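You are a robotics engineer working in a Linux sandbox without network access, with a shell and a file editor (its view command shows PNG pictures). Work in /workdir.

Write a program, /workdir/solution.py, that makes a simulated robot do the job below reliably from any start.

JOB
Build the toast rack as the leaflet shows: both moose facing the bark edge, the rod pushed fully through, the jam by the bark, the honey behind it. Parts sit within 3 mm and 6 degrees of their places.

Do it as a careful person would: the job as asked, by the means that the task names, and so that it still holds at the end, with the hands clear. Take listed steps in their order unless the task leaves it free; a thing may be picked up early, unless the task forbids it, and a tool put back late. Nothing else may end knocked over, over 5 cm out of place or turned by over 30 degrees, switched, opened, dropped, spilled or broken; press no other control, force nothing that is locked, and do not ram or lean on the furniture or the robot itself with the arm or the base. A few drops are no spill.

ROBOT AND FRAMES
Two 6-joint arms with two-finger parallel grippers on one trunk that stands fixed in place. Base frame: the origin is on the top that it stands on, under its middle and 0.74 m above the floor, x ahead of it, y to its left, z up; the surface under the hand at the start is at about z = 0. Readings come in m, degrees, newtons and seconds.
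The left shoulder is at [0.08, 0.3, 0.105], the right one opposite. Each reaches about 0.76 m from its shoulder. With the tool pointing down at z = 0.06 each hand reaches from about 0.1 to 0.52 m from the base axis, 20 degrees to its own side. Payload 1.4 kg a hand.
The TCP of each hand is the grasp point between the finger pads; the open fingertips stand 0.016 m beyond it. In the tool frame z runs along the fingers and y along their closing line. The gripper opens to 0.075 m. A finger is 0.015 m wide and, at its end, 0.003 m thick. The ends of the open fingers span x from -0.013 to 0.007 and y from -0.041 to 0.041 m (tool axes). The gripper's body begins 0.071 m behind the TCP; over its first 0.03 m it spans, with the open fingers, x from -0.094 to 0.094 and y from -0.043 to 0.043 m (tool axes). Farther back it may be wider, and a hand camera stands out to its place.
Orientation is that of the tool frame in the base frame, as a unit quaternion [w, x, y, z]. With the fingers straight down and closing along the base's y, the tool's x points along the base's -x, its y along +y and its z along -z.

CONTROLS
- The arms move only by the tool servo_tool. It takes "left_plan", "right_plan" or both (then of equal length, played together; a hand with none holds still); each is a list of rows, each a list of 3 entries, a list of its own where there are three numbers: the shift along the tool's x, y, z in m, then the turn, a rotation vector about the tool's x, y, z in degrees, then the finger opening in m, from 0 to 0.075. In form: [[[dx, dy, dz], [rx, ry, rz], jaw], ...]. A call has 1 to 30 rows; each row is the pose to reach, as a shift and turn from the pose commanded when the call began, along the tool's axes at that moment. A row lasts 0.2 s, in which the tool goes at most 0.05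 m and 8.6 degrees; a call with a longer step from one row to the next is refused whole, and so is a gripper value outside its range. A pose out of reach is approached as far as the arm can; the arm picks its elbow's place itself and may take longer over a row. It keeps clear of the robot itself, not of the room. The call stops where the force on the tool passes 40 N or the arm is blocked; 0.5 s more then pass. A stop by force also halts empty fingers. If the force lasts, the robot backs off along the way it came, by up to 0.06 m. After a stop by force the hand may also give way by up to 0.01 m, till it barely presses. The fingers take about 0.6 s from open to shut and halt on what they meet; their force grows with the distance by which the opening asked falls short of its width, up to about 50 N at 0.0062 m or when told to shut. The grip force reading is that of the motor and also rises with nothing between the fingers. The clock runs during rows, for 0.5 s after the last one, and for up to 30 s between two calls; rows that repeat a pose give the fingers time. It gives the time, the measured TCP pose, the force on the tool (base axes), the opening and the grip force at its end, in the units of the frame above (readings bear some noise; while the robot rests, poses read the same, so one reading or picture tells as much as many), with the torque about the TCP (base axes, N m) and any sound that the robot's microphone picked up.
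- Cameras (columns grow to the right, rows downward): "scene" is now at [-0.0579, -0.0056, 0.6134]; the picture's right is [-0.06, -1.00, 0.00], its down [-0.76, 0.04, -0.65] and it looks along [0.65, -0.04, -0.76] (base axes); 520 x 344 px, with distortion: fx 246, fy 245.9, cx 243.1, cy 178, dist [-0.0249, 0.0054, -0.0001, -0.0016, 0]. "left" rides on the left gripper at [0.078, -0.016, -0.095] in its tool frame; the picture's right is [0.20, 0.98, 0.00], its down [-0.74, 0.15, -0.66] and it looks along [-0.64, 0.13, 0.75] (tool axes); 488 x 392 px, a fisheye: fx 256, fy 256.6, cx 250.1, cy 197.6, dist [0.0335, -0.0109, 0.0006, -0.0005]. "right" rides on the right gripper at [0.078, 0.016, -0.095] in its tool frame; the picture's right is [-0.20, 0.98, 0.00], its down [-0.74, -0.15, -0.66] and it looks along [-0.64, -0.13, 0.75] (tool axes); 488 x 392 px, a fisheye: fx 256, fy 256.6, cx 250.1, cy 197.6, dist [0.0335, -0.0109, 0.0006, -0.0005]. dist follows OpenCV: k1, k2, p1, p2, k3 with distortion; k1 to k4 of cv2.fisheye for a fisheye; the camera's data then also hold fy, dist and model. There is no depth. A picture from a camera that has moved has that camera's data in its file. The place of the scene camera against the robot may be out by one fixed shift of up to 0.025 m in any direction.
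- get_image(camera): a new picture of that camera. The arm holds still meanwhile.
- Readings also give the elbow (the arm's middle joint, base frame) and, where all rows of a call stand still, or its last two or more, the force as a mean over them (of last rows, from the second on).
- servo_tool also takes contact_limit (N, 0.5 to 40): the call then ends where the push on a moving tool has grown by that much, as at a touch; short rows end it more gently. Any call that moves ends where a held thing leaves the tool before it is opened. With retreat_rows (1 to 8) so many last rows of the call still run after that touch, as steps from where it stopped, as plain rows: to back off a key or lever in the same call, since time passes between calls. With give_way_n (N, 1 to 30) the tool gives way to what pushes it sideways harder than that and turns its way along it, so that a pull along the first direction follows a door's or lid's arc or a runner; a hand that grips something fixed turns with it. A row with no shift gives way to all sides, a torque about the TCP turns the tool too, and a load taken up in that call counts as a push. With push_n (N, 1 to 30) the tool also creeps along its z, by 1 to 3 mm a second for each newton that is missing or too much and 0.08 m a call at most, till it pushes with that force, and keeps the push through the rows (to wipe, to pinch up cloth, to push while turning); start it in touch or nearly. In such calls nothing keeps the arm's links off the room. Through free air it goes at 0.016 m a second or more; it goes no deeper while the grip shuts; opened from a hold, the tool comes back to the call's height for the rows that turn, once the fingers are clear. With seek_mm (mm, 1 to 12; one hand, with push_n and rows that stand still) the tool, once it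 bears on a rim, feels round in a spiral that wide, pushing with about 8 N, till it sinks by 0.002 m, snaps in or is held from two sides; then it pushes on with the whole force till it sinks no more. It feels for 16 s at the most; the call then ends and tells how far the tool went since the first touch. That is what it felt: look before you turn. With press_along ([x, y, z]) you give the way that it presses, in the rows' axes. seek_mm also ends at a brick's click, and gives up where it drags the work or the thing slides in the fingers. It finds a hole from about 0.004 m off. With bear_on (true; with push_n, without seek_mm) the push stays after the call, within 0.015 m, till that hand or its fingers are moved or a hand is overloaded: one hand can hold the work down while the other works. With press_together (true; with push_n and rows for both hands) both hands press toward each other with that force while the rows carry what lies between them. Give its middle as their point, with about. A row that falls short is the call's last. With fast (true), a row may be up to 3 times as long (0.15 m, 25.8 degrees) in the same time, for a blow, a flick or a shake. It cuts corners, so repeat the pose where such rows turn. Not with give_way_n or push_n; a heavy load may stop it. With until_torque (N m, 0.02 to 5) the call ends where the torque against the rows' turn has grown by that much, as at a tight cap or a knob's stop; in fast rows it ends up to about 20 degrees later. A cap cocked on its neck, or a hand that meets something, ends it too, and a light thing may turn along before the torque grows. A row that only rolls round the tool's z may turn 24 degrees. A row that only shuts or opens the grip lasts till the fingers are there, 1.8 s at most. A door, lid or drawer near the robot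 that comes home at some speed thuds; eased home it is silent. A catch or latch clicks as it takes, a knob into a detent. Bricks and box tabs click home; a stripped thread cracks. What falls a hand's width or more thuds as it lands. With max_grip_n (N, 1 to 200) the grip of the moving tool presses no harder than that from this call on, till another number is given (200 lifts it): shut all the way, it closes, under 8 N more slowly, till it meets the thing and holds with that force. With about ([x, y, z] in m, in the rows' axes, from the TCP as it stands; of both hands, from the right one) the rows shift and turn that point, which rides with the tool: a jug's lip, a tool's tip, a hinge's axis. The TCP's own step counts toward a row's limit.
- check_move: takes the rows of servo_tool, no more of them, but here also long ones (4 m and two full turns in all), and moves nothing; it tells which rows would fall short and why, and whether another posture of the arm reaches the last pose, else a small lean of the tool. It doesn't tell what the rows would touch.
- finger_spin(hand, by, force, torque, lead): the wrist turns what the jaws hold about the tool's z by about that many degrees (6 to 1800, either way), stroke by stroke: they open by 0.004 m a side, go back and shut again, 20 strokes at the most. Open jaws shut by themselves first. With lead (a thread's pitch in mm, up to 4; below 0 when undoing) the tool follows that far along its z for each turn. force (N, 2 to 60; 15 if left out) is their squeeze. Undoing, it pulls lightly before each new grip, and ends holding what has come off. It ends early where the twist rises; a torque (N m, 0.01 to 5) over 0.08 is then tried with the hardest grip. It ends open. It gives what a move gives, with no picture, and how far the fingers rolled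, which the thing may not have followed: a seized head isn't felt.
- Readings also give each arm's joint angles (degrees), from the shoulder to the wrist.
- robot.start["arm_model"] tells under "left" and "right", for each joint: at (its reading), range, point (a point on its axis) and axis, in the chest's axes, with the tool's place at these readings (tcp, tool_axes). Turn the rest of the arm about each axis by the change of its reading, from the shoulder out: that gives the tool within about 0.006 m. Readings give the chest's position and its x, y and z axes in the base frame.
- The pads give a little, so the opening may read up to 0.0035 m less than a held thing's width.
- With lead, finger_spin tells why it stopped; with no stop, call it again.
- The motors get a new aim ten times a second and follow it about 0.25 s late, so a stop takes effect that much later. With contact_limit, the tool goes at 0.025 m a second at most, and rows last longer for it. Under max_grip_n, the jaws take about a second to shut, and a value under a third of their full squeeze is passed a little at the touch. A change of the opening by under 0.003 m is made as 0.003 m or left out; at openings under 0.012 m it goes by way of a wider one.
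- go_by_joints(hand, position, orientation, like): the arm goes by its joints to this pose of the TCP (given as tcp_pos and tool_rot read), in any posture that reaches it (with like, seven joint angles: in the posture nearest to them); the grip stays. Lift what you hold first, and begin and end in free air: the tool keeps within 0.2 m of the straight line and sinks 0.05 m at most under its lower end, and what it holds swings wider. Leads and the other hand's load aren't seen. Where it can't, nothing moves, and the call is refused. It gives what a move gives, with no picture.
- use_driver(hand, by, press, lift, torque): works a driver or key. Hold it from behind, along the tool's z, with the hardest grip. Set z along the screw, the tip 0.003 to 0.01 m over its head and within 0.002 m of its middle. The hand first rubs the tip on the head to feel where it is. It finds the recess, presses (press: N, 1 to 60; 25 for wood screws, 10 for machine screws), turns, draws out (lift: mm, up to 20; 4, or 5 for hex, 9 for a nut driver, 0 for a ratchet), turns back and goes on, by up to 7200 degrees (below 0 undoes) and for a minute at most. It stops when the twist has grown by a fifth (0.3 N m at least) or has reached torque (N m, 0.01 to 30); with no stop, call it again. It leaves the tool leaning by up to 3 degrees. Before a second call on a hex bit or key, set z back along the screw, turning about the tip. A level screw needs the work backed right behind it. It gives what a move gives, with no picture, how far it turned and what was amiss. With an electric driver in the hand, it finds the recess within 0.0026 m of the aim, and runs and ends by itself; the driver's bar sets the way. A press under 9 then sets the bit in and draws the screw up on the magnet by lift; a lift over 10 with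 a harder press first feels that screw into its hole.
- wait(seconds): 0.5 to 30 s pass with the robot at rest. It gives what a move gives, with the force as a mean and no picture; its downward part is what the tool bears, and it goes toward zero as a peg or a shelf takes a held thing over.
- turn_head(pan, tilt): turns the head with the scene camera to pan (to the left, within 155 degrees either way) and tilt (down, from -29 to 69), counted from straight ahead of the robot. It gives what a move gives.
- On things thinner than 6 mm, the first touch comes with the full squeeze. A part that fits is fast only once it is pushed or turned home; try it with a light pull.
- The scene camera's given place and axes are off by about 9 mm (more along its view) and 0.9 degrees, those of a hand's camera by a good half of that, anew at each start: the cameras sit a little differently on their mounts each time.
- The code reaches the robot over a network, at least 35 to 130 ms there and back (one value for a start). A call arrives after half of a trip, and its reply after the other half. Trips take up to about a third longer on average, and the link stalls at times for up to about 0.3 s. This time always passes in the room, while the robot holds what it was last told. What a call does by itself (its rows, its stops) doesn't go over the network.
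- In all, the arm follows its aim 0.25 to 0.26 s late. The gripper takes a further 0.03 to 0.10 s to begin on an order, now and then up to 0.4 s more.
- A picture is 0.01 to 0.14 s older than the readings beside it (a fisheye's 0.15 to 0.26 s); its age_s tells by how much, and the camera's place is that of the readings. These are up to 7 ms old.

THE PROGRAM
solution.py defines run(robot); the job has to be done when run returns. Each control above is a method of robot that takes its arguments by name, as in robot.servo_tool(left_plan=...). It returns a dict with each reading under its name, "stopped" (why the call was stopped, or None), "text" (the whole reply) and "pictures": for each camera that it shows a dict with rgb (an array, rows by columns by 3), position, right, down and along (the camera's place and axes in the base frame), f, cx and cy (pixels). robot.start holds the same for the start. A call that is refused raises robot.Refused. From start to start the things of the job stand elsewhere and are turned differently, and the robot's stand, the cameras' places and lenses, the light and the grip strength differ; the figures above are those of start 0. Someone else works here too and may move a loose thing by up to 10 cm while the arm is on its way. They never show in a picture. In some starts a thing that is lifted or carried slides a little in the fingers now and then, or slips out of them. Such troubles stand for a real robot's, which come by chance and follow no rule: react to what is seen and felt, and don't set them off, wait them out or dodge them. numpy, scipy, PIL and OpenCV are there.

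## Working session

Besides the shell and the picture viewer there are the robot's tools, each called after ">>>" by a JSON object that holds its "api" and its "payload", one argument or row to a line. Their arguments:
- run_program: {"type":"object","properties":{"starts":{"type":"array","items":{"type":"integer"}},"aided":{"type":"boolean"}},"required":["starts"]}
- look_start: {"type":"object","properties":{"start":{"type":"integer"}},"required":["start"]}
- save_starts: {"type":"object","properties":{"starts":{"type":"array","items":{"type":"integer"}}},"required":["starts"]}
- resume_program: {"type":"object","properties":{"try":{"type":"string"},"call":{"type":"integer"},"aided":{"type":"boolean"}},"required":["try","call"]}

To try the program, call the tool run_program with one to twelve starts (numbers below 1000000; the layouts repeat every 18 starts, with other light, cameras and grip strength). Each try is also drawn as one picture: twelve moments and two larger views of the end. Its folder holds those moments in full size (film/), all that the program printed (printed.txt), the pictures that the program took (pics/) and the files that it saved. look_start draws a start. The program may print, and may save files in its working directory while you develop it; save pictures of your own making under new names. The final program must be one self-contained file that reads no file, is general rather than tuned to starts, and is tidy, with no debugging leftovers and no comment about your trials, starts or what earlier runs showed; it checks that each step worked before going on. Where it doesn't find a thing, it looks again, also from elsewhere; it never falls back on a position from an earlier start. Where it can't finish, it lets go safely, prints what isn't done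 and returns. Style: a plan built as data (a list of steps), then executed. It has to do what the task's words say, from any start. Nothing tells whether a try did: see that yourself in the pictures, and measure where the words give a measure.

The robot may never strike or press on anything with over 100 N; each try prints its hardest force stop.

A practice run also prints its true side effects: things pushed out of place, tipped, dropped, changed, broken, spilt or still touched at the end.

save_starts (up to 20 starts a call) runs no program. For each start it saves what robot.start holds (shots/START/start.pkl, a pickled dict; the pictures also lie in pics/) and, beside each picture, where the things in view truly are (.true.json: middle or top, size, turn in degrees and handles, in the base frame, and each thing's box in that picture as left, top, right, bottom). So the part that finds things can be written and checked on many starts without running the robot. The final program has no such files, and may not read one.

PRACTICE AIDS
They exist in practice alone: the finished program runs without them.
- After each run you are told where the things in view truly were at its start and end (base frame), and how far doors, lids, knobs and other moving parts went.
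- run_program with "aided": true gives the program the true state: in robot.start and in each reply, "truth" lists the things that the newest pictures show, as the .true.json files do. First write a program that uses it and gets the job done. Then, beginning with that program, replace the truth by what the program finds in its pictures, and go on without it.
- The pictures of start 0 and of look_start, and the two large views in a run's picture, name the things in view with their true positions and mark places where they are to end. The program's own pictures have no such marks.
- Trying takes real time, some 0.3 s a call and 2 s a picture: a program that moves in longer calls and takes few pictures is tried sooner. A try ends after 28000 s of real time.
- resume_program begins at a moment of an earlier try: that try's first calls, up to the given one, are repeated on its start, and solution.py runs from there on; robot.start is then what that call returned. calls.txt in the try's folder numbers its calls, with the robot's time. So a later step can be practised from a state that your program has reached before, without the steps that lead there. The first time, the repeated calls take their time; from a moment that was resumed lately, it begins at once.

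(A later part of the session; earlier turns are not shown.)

```bash
cd /workdir; cat src/a_kit.py src/b_arm.py
```

```text
"""Builds the toast rack: panels into the block, the rod through them, the jars into the wells.

Lengths are millimetres, poses are 4 x 4 matrices, and twists are (shift, rotation vector).
The hand cameras fit outlines of the known parts; one Kalman filter turns those fits into the
places of the parts and the errors of the arms.
"""
from collections import namedtuple
from copy import copy

import cv2
import numpy as np
from numpy.linalg import inv, norm
from scipy.sparse.csgraph import dijkstra
from scipy.spatial.transform import Rotation

HANDS = ("left", "right")


class Trouble(Exception):
    """A step did not work."""


# ---------------------------------------------------------------- geometry

def frame(rotation=np.eye(3), origin=(0, 0, 0)):
    """Poses from rotations and origins, either of which may be a stack."""
    rotation, origin = np.asarray(rotation, float), np.asarray(origin, float)
    pose = np.zeros(np.broadcast_shapes(rotation.shape[:-2], origin.shape[:-1]) + (4, 4))
    pose[..., :3, :3], pose[..., :3, 3], pose[..., 3, 3] = rotation, origin, 1
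    return pose


def shift(x=0.0, y=0.0, z=0.0):
    return frame(origin=np.stack(np.broadcast_arrays(x, y, z), -1))


def turn(axis, degrees):
    angle = np.radians(degrees)
    i, j = {"x": (1, 2), "y": (2, 0), "z": (0, 1)}[axis]
    pose = frame(origin=np.zeros(np.shape(angle) + (3,)))
    pose[..., i, i] = pose[..., j, j] = np.cos(angle)
    pose[..., j, i], pose[..., i, j] = np.sin(angle), -np.sin(angle)
    return pose


def from_twist(twist):
    twist = np.asarray(twist, float)
    return frame(Rotation.from_rotvec(twist[..., 3:]).as_matrix(), twist[..., :3])


def to_twist(pose):
    return np.concatenate([pose[..., :3, 3], Rotation.from_matrix(pose[..., :3, :3]).as_rotvec()], -1)


def adjoint(pose):
    """Takes a twist in the axes of the pose to the axes that the pose is given in."""
    rotation = pose[:3, :3]
    return np.block([[rotation, np.cross(pose[:3, 3], rotation.T).T], [np.zeros((3, 3)), rotation]])


def apply(pose, points):
    return np.asarray(points, float) @ np.swapaxes(pose[..., :3, :3], -1, -2) + pose[..., None, :3, 3]


def unit(vectors):
    return vectors / (norm(vectors, axis=-1, keepdims=True) + 1e-12)


def spread(millimetres, degrees):
    """Standard deviations of a twist."""
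    return np.r_[np.broadcast_to(millimetres, 3), np.radians(np.broadcast_to(degrees, 3))]


def along(corners, spacing, closed=True):
    """Points and directions at the middles of equal pieces of the sides of a polygon."""
    corners = np.asarray(corners, float)
    points, directions = [], []
    for a, b in zip(corners, np.roll(corners, -1, 0) if closed else corners[1:]):
        count = max(1, round(norm(b - a) / spacing))
        points += [a + (b - a) * (k + 0.5) / count for k in range(count)]
        directions += [unit(b - a)] * count
    return np.array(points), np.array(directions)


DOWN = turn("y", 180)


# ---------------------------------------------------------------- shapes

PALE, DARK, GREEN, BROWN, RED, YELLOW, AMBER = range(7)

Outline = namedtuple("Outline", "points directions outward tones")


def subset(outline, keep):
    return Outline(*(column[keep] for column in outline))


class Section:
    """Signed distance to a plane polygon."""

    def __init__(self, corners):
        corners = np.asarray(corners, float)
        self.low, self.high = corners.min(0) - 40, corners.max(0) + 40
        image = np.zeros(((self.high - self.low) * 2 + 2).astype(int)[::-1], np.uint8)
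        cv2.fillPoly(image, [np.round((corners - self.low) * 2).astype(np.int32)], 1)
        outside, inside = (cv2.distanceTransform(part, cv2.DIST_L2, 5) for part in (1 - image, image))
        self.field = (outside - inside) / 2

    def distance(self, u, v):
        near_u, near_v = np.clip(u, self.low[0], self.high[0]), np.clip(v, self.low[1], self.high[1])
        inner = self.field[((near_v - self.low[1]) * 2 + 0.5).astype(int), ((near_u - self.low[0]) * 2 + 0.5).astype(int)]
        return inner + np.hypot(u - near_u, v - near_v)


class Solid:
    """A polyhedron made of rings of corners, joined by quadrilaterals and capped at both ends."""

    convex = False

    def __init__(self, rings, tones):
        self.corners = rings.reshape(-1, 3)
        self.middle = (self.corners.min(0) + self.corners.max(0)) / 2
        self.radius = norm(self.corners - self.middle, axis=1).max()
        self.tones = set(tones)
        index = np.arange(len(self.corners)).reshape(rings.shape[:2])
        onward = np.roll(index, -1, 1)
        bands = np.stack([index[:-1], onward[:-1], onward[1:], index[1:]], -1).reshape(-1, 4)
        self.faces = [index[0, ::-1], index[-1], *bands]
        self.centres = np.array([self.corners[face].mean(0) for face in self.faces])
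        normals = np.array([np.cross(self.corners[f], self.corners[np.roll(f, -1)]).sum(0) for f in self.faces])
        self.normals = unit(normals) * np.sign((normals * self.centres).sum())
        sides = {}
        for number, face in enumerate(self.faces):
            for a, b in zip(face, np.roll(face, -1)):
                sides.setdefault((min(a, b), max(a, b)), []).append(number)
        columns = []
        for (a, b), pair in sides.items():
            points, directions = along(self.corners[[a, b]], 2.0, closed=False)
            count = len(points)
            columns.append((points, directions, np.tile(pair, (count, 1)), np.full(count, tones[a // rings.shape[1]])))
        self.points, self.directions, self.sides, self.point_tones = map(np.concatenate, zip(*columns))
        self.cloud = self.points[np.unique(np.round(self.points / 7), axis=0, return_index=True)[1]]

    def front(self, eye):
        """Which faces are turned to the eye; a cap that is seen at a graze only mirrors the room, and does not count."""
        return (self.normals * unit(eye - self.centres)).sum(1) > 0.17 * (np.arange(len(self.faces)) < 2)

    def outline(self, eye):
        """The edges that part faces turned to the eye from the others."""
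        rim = np.not_equal(*self.front(eye)[self.sides].T)
        outward = unit(np.cross(self.directions[rim], self.points[rim] - eye))
        outward *= np.sign((outward * self.normals[self.sides[rim]].sum(1)).sum(1))[:, None]
        return Outline(self.points[rim], self.directions[rim], outward, self.point_tones[rim])


class Prism(Solid):
    """A polygon in x and z, drawn out along y."""

    def __init__(self, corners, width, tone):
        self.polygon, self.width, self.section = np.array(corners, float), width, Section(corners)
        ring = np.concatenate([np.linspace(a, b, int(norm(b - a) // 25) + 1, endpoint=False)
                               for a, b in zip(self.polygon, np.roll(self.polygon, -1, 0))])
        super().__init__(np.array([np.insert(ring, 1, y, 1) for y in (-width / 2, width / 2)]), [tone] * 2)

    def distance(self, points):
        flat = self.section.distance(points[..., 0], points[..., 2])
        side = np.abs(points[..., 1]) - self.width / 2
        return np.hypot(np.maximum(flat, 0), np.maximum(side, 0)) + np.minimum(np.maximum(flat, side), 0)


class Lathe(Solid):
    """A profile of (radius, z, tone), turned about z."""

    def __init__(self, profile):
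        radii, heights, tones = np.array(profile).T
        self.section = Section(np.c_[np.r_[radii, -radii[::-1]], np.r_[heights, heights[::-1]]])
        angles = np.arange(32) * np.pi / 16
        rings = [np.c_[r * np.cos(angles), r * np.sin(angles), np.full(32, z)] for r, z in zip(radii, heights)]
        super().__init__(np.array(rings), tones.astype(int))

    def distance(self, points):
        return self.section.distance(np.hypot(points[..., 0], points[..., 1]), points[..., 2])


class Jar(Lathe):
    """A jar, known by its outline and by the seam under its lid, where a tone falls off upward or downward."""

    convex = True

    def __init__(self, body, lid, seam, sense):
        super().__init__([(19.3, -24.5, body), (21.3, -22.3, body), (21.3, 15.5, lid), (21.3, 24.5, lid)])
        self.colour = body
        ring = np.c_[np.cos(np.arange(48) * np.pi / 24), np.sin(np.arange(48) * np.pi / 24), np.zeros(48)]
        self.seam = Outline(ring * 21.2 + (0, 0, 15.3), np.cross(ring, (0, 0, 1)), np.tile((0, 0, sense), (48, 1)), np.full(48, seam))

    def outline(self, eye):
        facing = (unit(eye - self.seam.points) * self.seam.points * (1, 1, 0)).sum(1) > 5
        return Outline(*map(np.concatenate, zip(super().outline(eye), subset(self.seam, facing))))


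class Slotted(Prism):
    """Pale wood, known by the rims of its top: holes run clockwise, its border the other way."""

    convex = True

    def __init__(self, corners, width, height, rims):
        super().__init__(corners, width, PALE)
        rims = [along(rim, 3.5 if np.ptp(rim, axis=0).max() < 50 else 8.0) for rim in rims]
        points, directions = (np.insert(np.concatenate(column), 2, 0, 1) for column in zip(*rims))
        self.rims = Outline(points + (0, 0, height), directions, np.cross(directions, (0, 0, 1)), np.full(len(points), PALE))

    def outline(self, eye):
        return self.rims


# ---------------------------------------------------------------- the kit

BOX = np.array([(1, 1), (1, -1), (-1, -1), (-1, 1)])
RING = np.c_[np.cos(np.arange(36) * np.pi / 18), -np.sin(np.arange(36) * np.pi / 18)]


def slot_rim(slot):
    return apply(slot, np.insert(BOX * (20.75, 3.8), 2, 0, 1))[:, :2]


# Block: the origin is the middle of its top, x leads away from the bark and y towards the wells.
BLOCK_HEIGHT, WELL_DEPTH = 34.0, 14.0
SLOTS = [shift(1.0, 42.5 - 26.0 * k) for k in range(7)]
WELLS = {"jam": (-28.1, 97.6), "honey": (30.0, 97.6)}
BLOCK = Slotted([(-59, 0), (-59, -BLOCK_HEIGHT), (61, -BLOCK_HEIGHT), (61, 0)], 265.0, 0.0,
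                [*map(slot_rim, SLOTS), *(RING * 22.5 + well for well in WELLS.values()), BOX[::-1] * (59.6, 132.1) + (1, 0)])

# Parts boards: the origin is the middle of the underside, and two rails with two seats each run along y.
SEATS = [shift(x, y, 26.5) @ turn("z", -90) for x in (5, 90) for y in (57.8, -57.8)]
BOARD = Slotted([(-125, 0), (125, 0), (125, 10), (103, 10), (103, 26), (77, 26), (77, 10), (18, 10), (18, 26),
                 (-8, 26), (-8, 10), (-125, 10)], 230.0, 26.0, [*map(slot_rim, SEATS)])

# Panels: the origin is the middle of the root of the tab, x leads away from the head and z up.
TAB_WIDTH, TAB_DEPTH, THICKNESS, HOLE_HEIGHT = 40.0, 14.0, 6.0, 12.0


def panel(figure, tone):
    half = TAB_WIDTH / 2
    foot = [(-40, 22), (-40, 0), (-half, 0), (-half, -TAB_DEPTH), (half, -TAB_DEPTH), (half, 0), (40, 0), (40, 22)]
    return Prism(foot + figure, THICKNESS, tone)


def fir(top):
    tiers = [(36.7, 0.0), (15.3, 0.36), (28.1, 0.338), (9.5, 0.67), (19.2, 0.649), (0.9, 1.0)]
    side = [(x, 22 + part * (top - 22)) for x, part in tiers]
    return panel(side + [(-x, z) for x, z in side[::-1]], GREEN)


MOOSE = panel([(32.5, 22), (31.7, 42.9), (37.4, 55), (29.4, 59.3), (7.6, 58), (-6.1, 62.2), (-14.3, 68.9), (-11.5, 74.5),
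               (-0.7, 73.2), (10.1, 78.4), (11.5, 85.2), (4.8, 80.3), (2.1, 87.9), (-2, 80.4), (-6, 89.3), (-10.1, 81),
               (-15.5, 89.3), (-16.7, 78.5), (-23.6, 78.4), (-25, 89.3), (-29, 82.5), (-35.7, 90.4), (-34.4, 78.7),
               (-27.6, 73.2), (-37, 63.6), (-34.4, 58.4), (-26.6, 59.5), (-22.2, 42.1), (-22.1, 22)], BROWN)
SMALL_FIR, MEDIUM_FIR, TALL_FIR = fir(78.0), fir(98.0), fir(118.0)

# Rod: the origin is the inner face of the knob, and z leads to the point.
ROD_LENGTH, KNOB_LENGTH = 172.0, 22.0
ROD = Lathe([(7.5, -KNOB_LENGTH, BROWN), (9, 1.5 - KNOB_LENGTH, BROWN), (9, 0, BROWN),
             *((3.8, z, AMBER) for z in (0, 40, 80, 120, ROD_LENGTH - 9)), (1.1, ROD_LENGTH, AMBER)])

# Jars: the origin is the middle, and z leads to the lid.
JAR_HEIGHT = 49.0
JARS = {"jam": Jar(RED, RED, PALE, -1), "honey": Jar(AMBER, YELLOW, RED, 1)}

# What each board brings, and where on it.
PACKING = {
    "moose board": {"first moose": (MOOSE, SEATS[0]), "second moose": (MOOSE, SEATS[1]), "tall fir": (TALL_FIR, SEATS[3])},
    "fir board": {"first small fir": (SMALL_FIR, SEATS[0]), "second small fir": (SMALL_FIR, SEATS[1]),
                  "first medium fir": (MEDIUM_FIR, SEATS[2]), "second medium fir": (MEDIUM_FIR, SEATS[3]),
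                  "rod": (ROD, shift(-95, -75, 27) @ turn("x", -90))},
}

# ---------------------------------------------------------------- arms and hands

# One finger, with y counted outward from its pad: elbow, knee, tip outside, tip inside, heel, far edge.
FINGER = np.array([(6.9, 24.5, -52.9), (6.9, 7.4, -12.0), (6.8, 2.6, 15.4), (5.7, 0.3, 16.1), (-7.9, -0.4, 11.5),
                   (-53.6, 2.6, -38.9)])
FINGER_ROOT = np.array([(7, 5.5, -66), (7, 25.5, -66), (-70, 5.5, -71), (-66, 25.5, -71)])
OPEN = 75.0


class Fingers:
    """The outline of a hand's fingers as its own camera sees them."""

    convex = True

    def __init__(self, gap):
        self.gap = gap

    def outline(self, eye):
        parts = []
        for side in (1, -1):
            corners = (FINGER + (0, self.gap / 2, 0)) * (1, side, 1)
            for k, outward in enumerate([(0, side, 0), (0, side, 0), (0, 0, 1), (0, -side, 0), (0, -side, 0)]):
                if k < 3 or self.gap / 2 - eye[1] * side > 6:
                    points, directions = along(corners[k:k + 2], 3.0, closed=False)
                    keep = slice(1, -1) if len(points) > 2 else slice(None)
                    parts += [(p, d, outward, DARK) for p, d in zip(points[keep], directions[keep])]
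        return Outline(*map(np.array, zip(*parts)))


def hand_parts(gap):
    """The corners of the convex pieces of a hand: fingers and body, and last its wrist and camera."""
    tip = np.r_[FINGER[1:5], [(-30, 1, -12), (-26, 7.4, -12)]]
    wedge = np.r_[FINGER[[0, 1, 5]], tip[-2:], [(7, 1, -12), (-50, 24.5, -53)], FINGER_ROOT]
    fingers = [(piece + (0, gap / 2, 0)) * (1, side, 1) for piece in (tip, wedge) for side in (1, -1)]
    body = np.array([(x, y, z) for x in (10, -94) for y in (-48, 48) for z in (-66, -101)])
    wrist = np.array([(x, y, z) for x in (-10, -80) for y in (-40, 40) for z in (-100, -260)])
    camera = np.array([(x, y, z) for x in (70, 122) for y in (-42, 42) for z in (-92, -140)])
    return fingers + [body, wrist, camera]


class Arm:
    """Kinematics of one arm; joint angles are degrees and may be stacks."""

    def __init__(self, start, hand):
        model = start["arm_model"][hand]
        moving = [k for k, axis in enumerate(model["axis"]) if any(axis)]
        at = np.array(model["at"])[moving]
        self.low, self.high = np.array(model["range"])[moving].T
        points = (np.array(model["point"] + [model["tcp"]])[moving + [-1]] + start["chest position"]) * 1000
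        axes = np.array(model["axis"])[moving]
        self.base = points[0] * (1, 1, 0)
        plane = apply(turn("z", -at[0] * axes[0, 2]), points - self.base)
        self.shoulder = plane[1] * (1, 0, 1)
        upper, fore = np.diff(plane[1:4], axis=0)
        self.upper, self.fore = norm(upper), norm(fore)
        self.crook = np.degrees(np.arctan2(fore[0], fore[2])) - at[1] - at[2]
        wrist = points[4] + axes[4] * ((points[5] - points[4]) @ axes[4])
        self.drop = norm(wrist - points[3])
        self.tool = np.array(model["tool_axes"]) @ (points[6] - wrist) * (1, 0, 1)

    def links(self, q):
        """The frames at the six joints, and the tool."""
        q = np.moveaxis(np.asarray(q, float), -1, 0)
        steps = [shift(*self.base) @ turn("z", -q[0]), shift(*self.shoulder) @ turn("y", q[1]),
                 shift(z=self.upper) @ turn("y", q[2] + self.crook),
                 shift(z=self.fore) @ turn("y", q[3] - self.crook - 180),
                 shift(z=-self.drop) @ turn("x", q[4] - 90), turn("z", q[5]), DOWN @ shift(*self.tool)]
        frames = steps[:1]
        for step in steps[1:]:
            frames.append(frames[-1] @ step)
        return frames

    def pose(self, q):
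        return self.links(q)[-1]

    def jacobian(self, q):
        """Twist of the tool, in base axes, for each degree of each joint."""
        axes = [(0, 0, -1), (0, 1, 0), (0, 1, 0), (0, 1, 0), (1, 0, 0), (0, 0, 1)]
        return np.radians([adjoint(link)[:, 3:] @ axis for link, axis in zip(self.links(q), axes)]).T

    def joints(self, pose):
        """Joint angles for a tool pose; not a number where it is beyond reach."""
        wrist = pose[..., :3, 3] - pose[..., :3, :3] @ self.tool - self.base
        swing = np.degrees(np.arctan2(wrist[..., 1], wrist[..., 0]))
        r = turn("z", -swing) @ pose @ DOWN
        pitch = np.arctan2(r[..., 0, 2], r[..., 2, 2])
        lean = np.degrees(np.arcsin(np.clip(-r[..., 1, 2], -1, 1)))
        roll = np.degrees(np.arctan2(r[..., 1, 0], r[..., 1, 1]))
        out = np.hypot(wrist[..., 0], wrist[..., 1]) + self.drop * np.sin(pitch) - self.shoulder[0]
        up = wrist[..., 2] + self.drop * np.cos(pitch) - self.shoulder[2]
        with np.errstate(invalid="ignore"):
            bend = np.arccos((out ** 2 + up ** 2 - self.upper ** 2 - self.fore ** 2) / (2 * self.upper * self.fore))
        lift = np.degrees(np.arctan2(out, up) - np.arctan2(self.fore * np.sin(bend), self.upper + self.fore * np.cos(bend)))
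        elbow = np.degrees(bend) - self.crook
        return np.stack([-swing, lift, elbow, np.degrees(pitch) + 180 - lift - elbow, lean + 90, roll], -1)

    def leeway(self, q):
        """Degrees that are left to the nearest joint stop or to the stretched arm."""
        room = np.minimum(q - self.low, self.high - q).min(-1)
        return np.nan_to_num(np.minimum(room, q[..., 2] + self.crook - 15), nan=-99)

    def error_terms(self, q):
        """Shapes that the difference between true and read joint angles takes: zero, gearing and sag."""
        links = self.links(q)
        weight = apply(links[5], [(0, 0, -40)])[..., 0, :]
        sag = [np.cross(weight - link[..., :3, 3], (0, 0, -1))[..., None, :] @ link[..., :3, axis, None]
               for link, axis in zip(links, (2, 1, 1, 1, 0, 2))]
        sag = np.stack(sag, -1)[..., 0, 0, :] / (1, 300, 250, 100, 100, 1)
        return np.stack([np.ones_like(sag), (q - np.array([0, 15, 100, 55, 90, 0])) / 60, sag - (0, 1, 1, 0, 0, 0)], -2)
```

```bash
cd /workdir; cat src/c_see.py src/d_belief.py src/e_find.py
```

```text
# ---------------------------------------------------------------- pictures

def camera_pose(data):
    axes = Rotation.from_matrix(np.array([data["right"], data["down"], data["along"]]).T)
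    return frame(axes.as_matrix(), np.array(data["position"]) * 1000)


def sample(image, pixels):
    """Bilinear values of an image at any array of pixels."""
    flat = pixels.reshape(-1, 2).astype(np.float32)
    grid = np.concatenate([flat, np.zeros((-len(flat) % 512, 2), np.float32)]).reshape(-1, 512, 2)
    values = cv2.remap(image, grid, None, cv2.INTER_LINEAR, borderMode=cv2.BORDER_REPLICATE)
    return values.reshape((-1,) + image.shape[2:])[:len(flat)].reshape(pixels.shape[:-1] + image.shape[2:])


class Picture:
    """One picture of a hand's fisheye camera, with the joint angles and openings of both hands at its time."""

    def __init__(self, data, hand, joints, gaps):
        self.hand, self.joints, self.gaps = hand, dict(joints), dict(gaps)
        self.focal, self.centre = np.array([data["f"], data["fy"]]), np.array([data["cx"], data["cy"]])
        self.bending = np.r_[data["dist"][::-1], 1]
        self.rgb = cv2.GaussianBlur(data["rgb"].astype(np.float32), (0, 0), 0.6)
        r, g, b = np.moveaxis(np.log(self.rgb + 6), -1, 0)
        light = 0.4 * r + 0.45 * g + 0.15 * b
        self.tones = {PALE: light / 0.5, DARK: -light / 0.7, GREEN: (g - r) / 0.4, BROWN: (1.5 * (r - g) - g) / 0.6,
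                      RED: (r - g) / 0.5, YELLOW: (g - b - 1.5 * (r - g)) / 0.25, AMBER: (g - b) / 0.4}
        rows, columns = np.indices(light.shape)
        self.lens = (np.hypot(columns - self.centre[0], rows - self.centre[1]) < self.focal[0] * 1.03).astype(np.uint8)
        self.lens[:4] = self.lens[-4:] = self.lens[:, :4] = self.lens[:, -4:] = 0
        self.clear = self.lens

    def project(self, points):
        radius = np.hypot(points[..., 0], points[..., 1]) + 1e-9
        angle = np.arctan2(radius, points[..., 2])
        scale = angle * np.polyval(self.bending, np.minimum(angle, 1.4) ** 2) / radius
        return points[..., :2] * scale[..., None] * self.focal + self.centre

    def rays(self, pixels):
        plane = (pixels - self.centre) / self.focal
        radius = norm(plane, axis=-1, keepdims=True)
        angle = radius
        for _ in range(4):
            angle = radius / np.polyval(self.bending, angle ** 2)
        return np.concatenate([unit(plane) * np.sin(angle), np.cos(angle)], -1)

    def mask_hands(self, tools):
        """Marks what the hands hide; tools holds their poses in the camera's frame."""
        hidden = np.zeros_like(self.lens)
        for hand, tool in tools.items():
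            for corners in hand_parts(self.gaps[hand])[:-2 if hand == self.hand else None]:
                points = apply(tool, corners)
                if points[:, 2].max() > 5:
                    flat = (points[:, :2] / np.maximum(points[:, 2:], 5)).astype(np.float32)
                    rim = along(points[cv2.convexHull(flat, returnPoints=False)[:, 0]], 3.0)[0]
                    cv2.fillPoly(hidden, [np.round(self.project(rim)).astype(np.int32)], 1)
        self.clear = self.lens * (1 - cv2.dilate(hidden, np.ones((7, 7), np.uint8)))

    @staticmethod
    def within(mask, pixels):
        u, v = np.moveaxis(np.round(pixels).astype(int), -1, 0)
        return mask[np.clip(v, 0, mask.shape[0] - 1), np.clip(u, 0, mask.shape[1] - 1)] > 0

    def tone(self, tones, pixels, blur=0.0):
        """Tone maps at the pixels; the last axis but one runs with tones."""
        values = np.zeros(pixels.shape[:-1], np.float32)
        for tone in set(tones):
            image = cv2.GaussianBlur(self.tones[tone], (0, 0), blur) if blur else self.tones[tone]
            values[..., tones == tone] = sample(image, pixels[..., tones == tone, :])
        return values

    def trace(self, outline, pose):
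        """Pixels of an outline and its outward normals there; pose is the thing's in the camera's frame."""
        pixels, ahead, beside = (self.project(apply(pose, outline.points + step))
                                 for step in (0, outline.directions * 0.1, outline.outward * 0.1))
        normals = unit(ahead - pixels)[:, ::-1] * (-1, 1)
        return pixels, normals * np.sign(((beside - pixels) * normals).sum(1))[:, None]

    def outline(self, shape, pose):
        """The evenly spaced part of a shape's outline that neither the hand nor the shape itself hides."""
        eye = inv(pose)[:3, 3]
        outline = shape.outline(eye)
        pixels, normals = self.trace(outline, pose)
        keep = self.within(self.lens if isinstance(shape, Fingers) else self.clear, pixels)
        if keep.any() and not shape.convex:
            cover = np.zeros(np.multiply(self.lens.shape, 2), np.uint8)
            corners = np.round(self.project(apply(pose, shape.corners)) * 16).astype(np.int32)
            for number in np.flatnonzero(shape.front(eye)):
                cv2.fillPoly(cover, [corners[shape.faces[number]]], 1, shift=3)
            for depth, covered in ((-1.2, True), (1.2, False), (2.5, False)):
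                keep &= self.within(cover, (pixels + normals * depth) * 2) == covered
        cells = np.c_[np.round(pixels / 3), np.round(normals)][keep]
        return subset(outline, np.flatnonzero(keep)[np.unique(cells, axis=0, return_index=True)[1]])

    def edges(self, pixels, normals, tones, reach):
        """For each pixel: how far out along its normal the edge lies, less the bleed of its bright side, and whether there is one."""
        steps = np.arange(-reach - 2, reach + 2.1, 0.5)
        lines = pixels + normals * steps[:, None, None] + normals[:, ::-1] * (-1, 1) * np.array([-1, 0, 1])[:, None, None, None]
        colour, tone = sample(self.rgb, lines).mean(0), self.tone(tones, lines).mean(0)
        slope = norm(colour[5:-1] - colour[1:-5], axis=-1)
        before, here, after = slope[:-2], slope[1:-1], slope[2:]
        drop, steps = tone[1:-7] - tone[7:-1], steps[4:-4]
        merit = (here >= before) * (here > after) * (drop > 0.25) * np.sqrt(here) * np.minimum(drop, 1)
        best = np.argmax(merit * np.exp(-(steps[:, None] / reach) ** 2), 0), np.arange(len(pixels))
        refined = 0.25 * (before - after)[best] / np.minimum((before - 2 * here + after)[best], -1e-6)
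        inner, outer = ((side[best].mean(-1) + 1) ** 2.2 for side in (colour[1:-7], colour[7:-1]))
        bleed = 0.45 * (outer - inner) / (outer + inner)
        return steps[best[0]] + np.clip(refined, -0.25, 0.25) + bleed, merit[best] > 0

    def sensitivity(self, outline, pose, normals):
        """Pixels that each outline point moves along its normal for a twist of the thing."""
        steps = spread(0.01, 0.005)
        moved = self.project(apply(pose @ from_twist(np.diag(steps)), outline.points))
        return (((moved - self.project(apply(pose, outline.points))) * normals).sum(-1) / steps[:, None]).T


Fit = namedtuple("Fit", "twist information count share")


def fit_outline(picture, shape, pose, cov, visible, guess=None):
    """Fits a shape whose pose in the camera's frame is known within cov, a covariance of its twist."""
    rng = np.random.default_rng(0)
    twist, scatter, prior = np.zeros(6), cov * 2, inv(cov)
    if guess is not None:
        twist, scatter = to_twist(inv(pose) @ guess), inv(prior / 2 + np.diag(spread(4, 3) ** -2))
    for _ in range(7):
        now = pose @ from_twist(twist)
        outline = visible(picture.outline(shape, now), twist)
        if len(outline.points) < 12:
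            return Fit(twist, None, 0, 0.0)
        pixels, normals = picture.trace(outline, now)
        slopes = picture.sensitivity(outline, now, normals)
        doubt = np.sqrt(np.einsum("ni,ij,nj->n", slopes, scatter, slopes).mean())
        if doubt < 1.2:
            break
        few = rng.permutation(len(pixels))[:120]
        trials = twist + rng.normal(size=(900, 6)) @ np.linalg.cholesky(scatter).T
        moved = picture.project(apply(pose @ from_twist(trials), outline.points[few]))
        width = np.clip(doubt * 0.35, 1.5, 5)
        inner, outer = picture.tone(outline.tones[few], np.array([moved - normals[few] * width, moved + normals[few] * width]), width * 0.4)
        scores = np.clip(inner - outer, -0.5, 1).mean(1) - 0.004 * np.einsum("ni,ij,nj->n", trials, prior, trials)
        best = np.argsort(-scores)[:25]
        twist = trials[best[:6]].mean(0)
        scatter = np.cov(trials[best].T) + scatter * 0.05
    for reach in (3.5, 2.5, 2.0, 2.0):
        now = pose @ from_twist(twist)
        pixels, normals = picture.trace(outline, now)
        slopes = picture.sensitivity(outline, now, normals)
        offsets, found = picture.edges(pixels, normals, outline.tones, reach)
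        step = np.zeros(6)
        for _ in range(4):
            misses = offsets - slopes @ step
            weights = found / (1 + (misses / (reach * 0.25)) ** 2) / (0.35 ** 2 * (1 + found.sum() / 25))
            information = slopes.T @ (slopes * weights[:, None])
            step = np.linalg.solve(information + prior, slopes.T @ (weights * offsets) - prior @ twist)
        twist = twist + step
    good = found & (np.abs(misses) < 0.9)
    return Fit(twist, information, int(good.sum()), good.mean())


# ---------------------------------------------------------------- what is believed

class Thing:
    """A frame that rides on a parent, with the rows of its twist in the filter."""

    def __init__(self, parent, local, shape, rows):
        self.parent, self.local, self.shape, self.rows = parent, local, shape, rows


class Belief:
    """Kalman filter over the places of all things and the errors of both arms."""

    ERROR = np.array([[1.5, 1.5, 1.5, 2.0, 2.0, 2.5], [0.3, 0.3, 0.3, 0.5, 0.5, 0.5], [0.01, 0.6, 0.6, 0.6, 0.6, 0.01],
                      [0.15, 0.15, 0.15, 0.2, 0.2, 0.3]])

    def __init__(self, arms):
        self.arms, self.things, self.cov = arms, {}, np.zeros((0, 0))
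        self.errors = {hand: np.zeros_like(self.ERROR) for hand in arms}
        self.rows = {hand: self.grow(self.ERROR.ravel()) for hand in arms}
        self.joints = {}

    def copy(self):
        twin = copy(self)
        twin.cov, twin.joints = self.cov.copy(), dict(self.joints)
        twin.errors = {hand: errors.copy() for hand, errors in self.errors.items()}
        twin.things = {name: copy(thing) for name, thing in self.things.items()}
        return twin

    def grow(self, sigma):
        size = len(self.cov)
        self.cov = np.pad(self.cov, (0, len(sigma)))
        self.cov[size:, size:] = np.diag(sigma ** 2)
        return slice(size, len(self.cov))

    def put(self, name, parent, local, sigma, shape=None, about=np.eye(4)):
        """Enters a thing, or forgets where it was and enters it anew."""
        if name not in self.things:
            self.things[name] = Thing(parent, local, shape, self.grow(sigma))
        thing = self.things[name]
        thing.parent, thing.local = parent, local
        self.cov[thing.rows], self.cov[:, thing.rows] = 0, 0
        self.loosen(name, sigma, about)

    def forget(self, name):
        for child in [child for child, thing in self.things.items() if thing.parent == name]:
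            self.forget(child)
        self.things.pop(name, None)

    def loosen(self, name, sigma, about=np.eye(4)):
        """Adds doubt about a thing, given in the axes of a pose in its frame."""
        rows, root = self.things[name].rows, adjoint(about) * sigma
        self.cov[rows, rows] += root @ root.T

    def hand_over(self, name, parent):
        """Lets a thing ride on another parent from where it is."""
        (pose, old), (above, new), thing = self.locate(name), self.locate(parent), self.things[name]
        change = np.eye(len(self.cov))
        change[thing.rows] = adjoint(inv(pose)) @ (old - new)
        self.cov = change @ self.cov @ change.T
        thing.parent, thing.local = parent, inv(above) @ pose

    def note_joints(self, hand, joints):
        """Takes new joint readings; the play that was seen in the joints fades as they move."""
        travel = np.abs(joints - self.joints.get(hand, joints))
        kept = np.exp(-travel.mean() / 30 - travel / 40 - 0.08 * np.minimum(travel / 0.3, 1))
        rows = np.arange(len(self.cov))[self.rows[hand]][-6:]
        self.errors[hand][-1] *= kept
        self.cov[rows] *= kept[:, None]
        self.cov[:, rows] *= kept
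        self.cov[rows, rows] += (1 - kept ** 2) * self.ERROR[-1] ** 2
        self.joints[hand] = joints

    def joint_error(self, hand, joints):
        return (self.arms[hand].error_terms(joints) * self.errors[hand][:-1]).sum(-2) + self.errors[hand][-1]

    def true_joints(self, hand):
        return self.joints[hand] + self.joint_error(hand, self.joints[hand])

    def locate(self, name):
        """The pose of a frame, and its twist in base axes for each row of the filter."""
        if name is None:
            return np.eye(4), np.zeros((6, len(self.cov)))
        if name in self.arms:
            arm, joints = self.arms[name], self.true_joints(name)
            terms = np.r_[arm.error_terms(self.joints[name]), np.ones((1, 6))]
            slopes = np.zeros((6, len(self.cov)))
            slopes[:, self.rows[name]] = (arm.jacobian(joints)[:, None] * terms).reshape(6, -1)
            return arm.pose(joints), slopes
        thing = self.things[name]
        pose, slopes = self.locate(thing.parent)
        pose = pose @ thing.local
        slopes[:, thing.rows] += adjoint(pose)
        return pose, slopes

    def pose(self, name):
        if name in self.things:
            return self.pose(self.things[name].parent) @ self.things[name].local
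        return self.arms[name].pose(self.true_joints(name)) if name else np.eye(4)

    def relative(self, name, other):
        """The pose of a frame in another, and its twist in its own axes for each row of the filter."""
        (pose, slopes), (base, base_slopes) = self.locate(name), self.locate(other)
        return inv(base) @ pose, adjoint(inv(pose)) @ (slopes - base_slopes)

    def correct(self, slopes, cov, twist, information):
        """Takes in a fit: the twist found under the prior cov, and the information that it adds."""
        gain = self.cov @ slopes.T
        change = gain @ np.linalg.solve(cov, twist)
        self.cov = self.cov - gain @ np.linalg.solve(np.eye(6) + information @ cov, information) @ gain.T
        self.cov = (self.cov + self.cov.T) / 2
        for hand, rows in self.rows.items():
            self.errors[hand] += change[rows].reshape(self.ERROR.shape)
        for thing in self.things.values():
            thing.local = thing.local @ from_twist(change[thing.rows])

    def solids(self, but=()):
        """Names, shapes and inverse poses of the things that take up room."""
        return [(name, thing.shape, inv(self.pose(name))) for name, thing in self.things.items()
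                if isinstance(thing.shape, Solid) and name not in but]

    def camera(self, picture):
        """Goes back to the moment of a picture and gives the pose of its camera."""
        for hand, joints in picture.joints.items():
            self.note_joints(hand, joints)
        camera = self.pose(picture.hand + " camera")
        picture.mask_hands({hand: inv(camera) @ self.pose(hand) for hand in self.arms})
        return camera

    def unhidden(self, name, eye):
        """A filter for a thing's outline: drops what lies behind other things or before things of its own tone."""
        pose, others = self.pose(name), self.solids(but=[name])
        tones = self.things[name].shape.tones - {PALE}

        def visible(outline, twist):
            points = apply(pose @ from_twist(twist), outline.points)
            rays, lengths = unit(points - eye), norm(points - eye, axis=1)
            keep = np.ones(len(points), bool)
            for _, shape, back in others:
                start, ways = apply(back, [eye])[0], rays @ back[:3, :3].T
                nearest = ways @ (shape.middle - start)
                near = np.flatnonzero(keep & (norm(start + ways * nearest[:, None] - shape.middle, axis=1) < shape.radius + 3))
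                depths = nearest[near, None] + np.arange(-shape.radius, shape.radius, 4.0)
                counted = (depths > 0) & ((depths < lengths[near, None] + 1) | bool(shape.tones & tones))
                margin = 0.0 if PALE in shape.tones else 2.0
                keep[near] = ~(counted & (shape.distance(start + ways[near, None] * depths[..., None]) < margin)).any(1)
            return subset(outline, keep)
        return visible

    def observe(self, picture, name, least=0.5, guess=None):
        """Fits a thing, or the hand's own fingers, and gives the share of the outline found, or 0 if it is not believed."""
        camera = self.camera(picture)
        pose, slopes = self.relative(name, picture.hand + " camera")
        cov = slopes @ self.cov @ slopes.T + np.diag(spread(0.1, 0.05) ** 2)
        if name in self.arms:
            fit = fit_outline(picture, Fingers(picture.gaps[name]), pose, cov, lambda outline, _: outline)
        else:
            fit = fit_outline(picture, self.things[name].shape, pose, cov, self.unhidden(name, camera[:3, 3]),
                              None if guess is None else inv(camera) @ guess)
        if fit.count < 15 or fit.share < least or fit.twist @ np.linalg.solve(cov, fit.twist) > 50:
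            return 0.0
        self.correct(slopes, cov, fit.twist, fit.information)
        return fit.share


# ---------------------------------------------------------------- searching

GRID = 3.0
STRONG = {RED: 1.8, AMBER: 2.6, GREEN: 0.5}


def sweep(belief, pictures, parts, attitudes, centre, extent):
    """Tries a group of shapes in each attitude all over a patch of the table; gives the best pose of each, best first."""
    margin = max(norm(apply(local, shape.corners), axis=1).max() for shape, local in parts) + 2 * GRID
    rim, half = int(margin / GRID), (np.broadcast_to(extent, 2) / GRID).astype(int)
    xs, ys = (centre[k] + GRID * np.arange(-half[k] - rim, half[k] + rim + 1) for k in (0, 1))
    floor = np.stack(np.meshgrid(xs, ys, [0.0], indexing="ij"), -1)[:, :, 0]
    scores = np.zeros((len(attitudes), *(2 * half + 1)), np.float32)
    rng = np.random.default_rng(0)
    for picture in pictures:
        camera = belief.camera(picture)
        back, eye = inv(camera), camera[:3, 3] - (*centre[:2], 0)
        ground, layers = apply(back, floor).astype(np.float32), {}
        maps = {tone: np.where(picture.clear, cv2.GaussianBlur(image, (0, 0), 0.8), np.nan) for tone, image in picture.tones.items()}

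        def window(tone, cell):
            if (tone, cell[2]) not in layers:
                layers[tone, cell[2]] = sample(maps[tone], picture.project(ground + np.float32(back[:3, 2] * cell[2] * GRID)))
            return layers[tone, cell[2]][rim + cell[0]:, rim + cell[1]:][:scores.shape[1], :scores.shape[2]]

        for score, attitude in zip(scores, attitudes):
            for shape, local in parts:
                pose = attitude @ local
                outline = shape.outline(apply(inv(pose), [eye])[0])
                outline = subset(outline, rng.permutation(len(outline.points))[:max(35, 120 // len(parts))])
                inner, outer = (np.round(apply(pose, outline.points + outline.outward * depth) / GRID).astype(int)
                                for depth in (-GRID, GRID))
                for tone, a, b in zip(outline.tones, inner, outer):
                    score += np.fmin(np.fmax(window(tone, a) - window(tone, b), 0), 1) / len(inner) / len(parts)
    found = []
    for score, attitude in zip(scores, attitudes):
        i, j = np.unravel_index(score.argmax(), score.shape)
        found.append((score[i, j], shift(xs[rim + i], ys[rim + j]) @ attitude))
    return sorted(found, key=lambda entry: -entry[0])


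def coloured_spots(belief, pictures, tone, level):
    """Places on the table where a strong colour shows, the largest first."""
    spots = []
    for picture in pictures:
        camera = belief.camera(picture)
        strong = (picture.tones[tone] > level) & (picture.clear > 0) & ((picture.tones[GREEN] < 0) | (tone == GREEN))
        strong = cv2.morphologyEx(strong.astype(np.uint8), cv2.MORPH_OPEN, np.ones((3, 3), np.uint8))
        _, _, stats, middles = cv2.connectedComponentsWithStats(strong)
        for area, middle in zip(stats[1:, cv2.CC_STAT_AREA], middles[1:]):
            ray = camera[:3, :3] @ picture.rays(middle)
            length = (25 - camera[2, 3]) / min(ray[2], -0.01)
            if 0 < length < 650:
                spots.append((area * (length / picture.focal[0]) ** 2, camera[:3, 3] + ray * length))
    places = []
    for area, place in sorted(spots, key=lambda spot: -spot[0]):
        if area > 40 and all(norm(place - other) > 35 for other in places):
            places.append(place)
    return places
```

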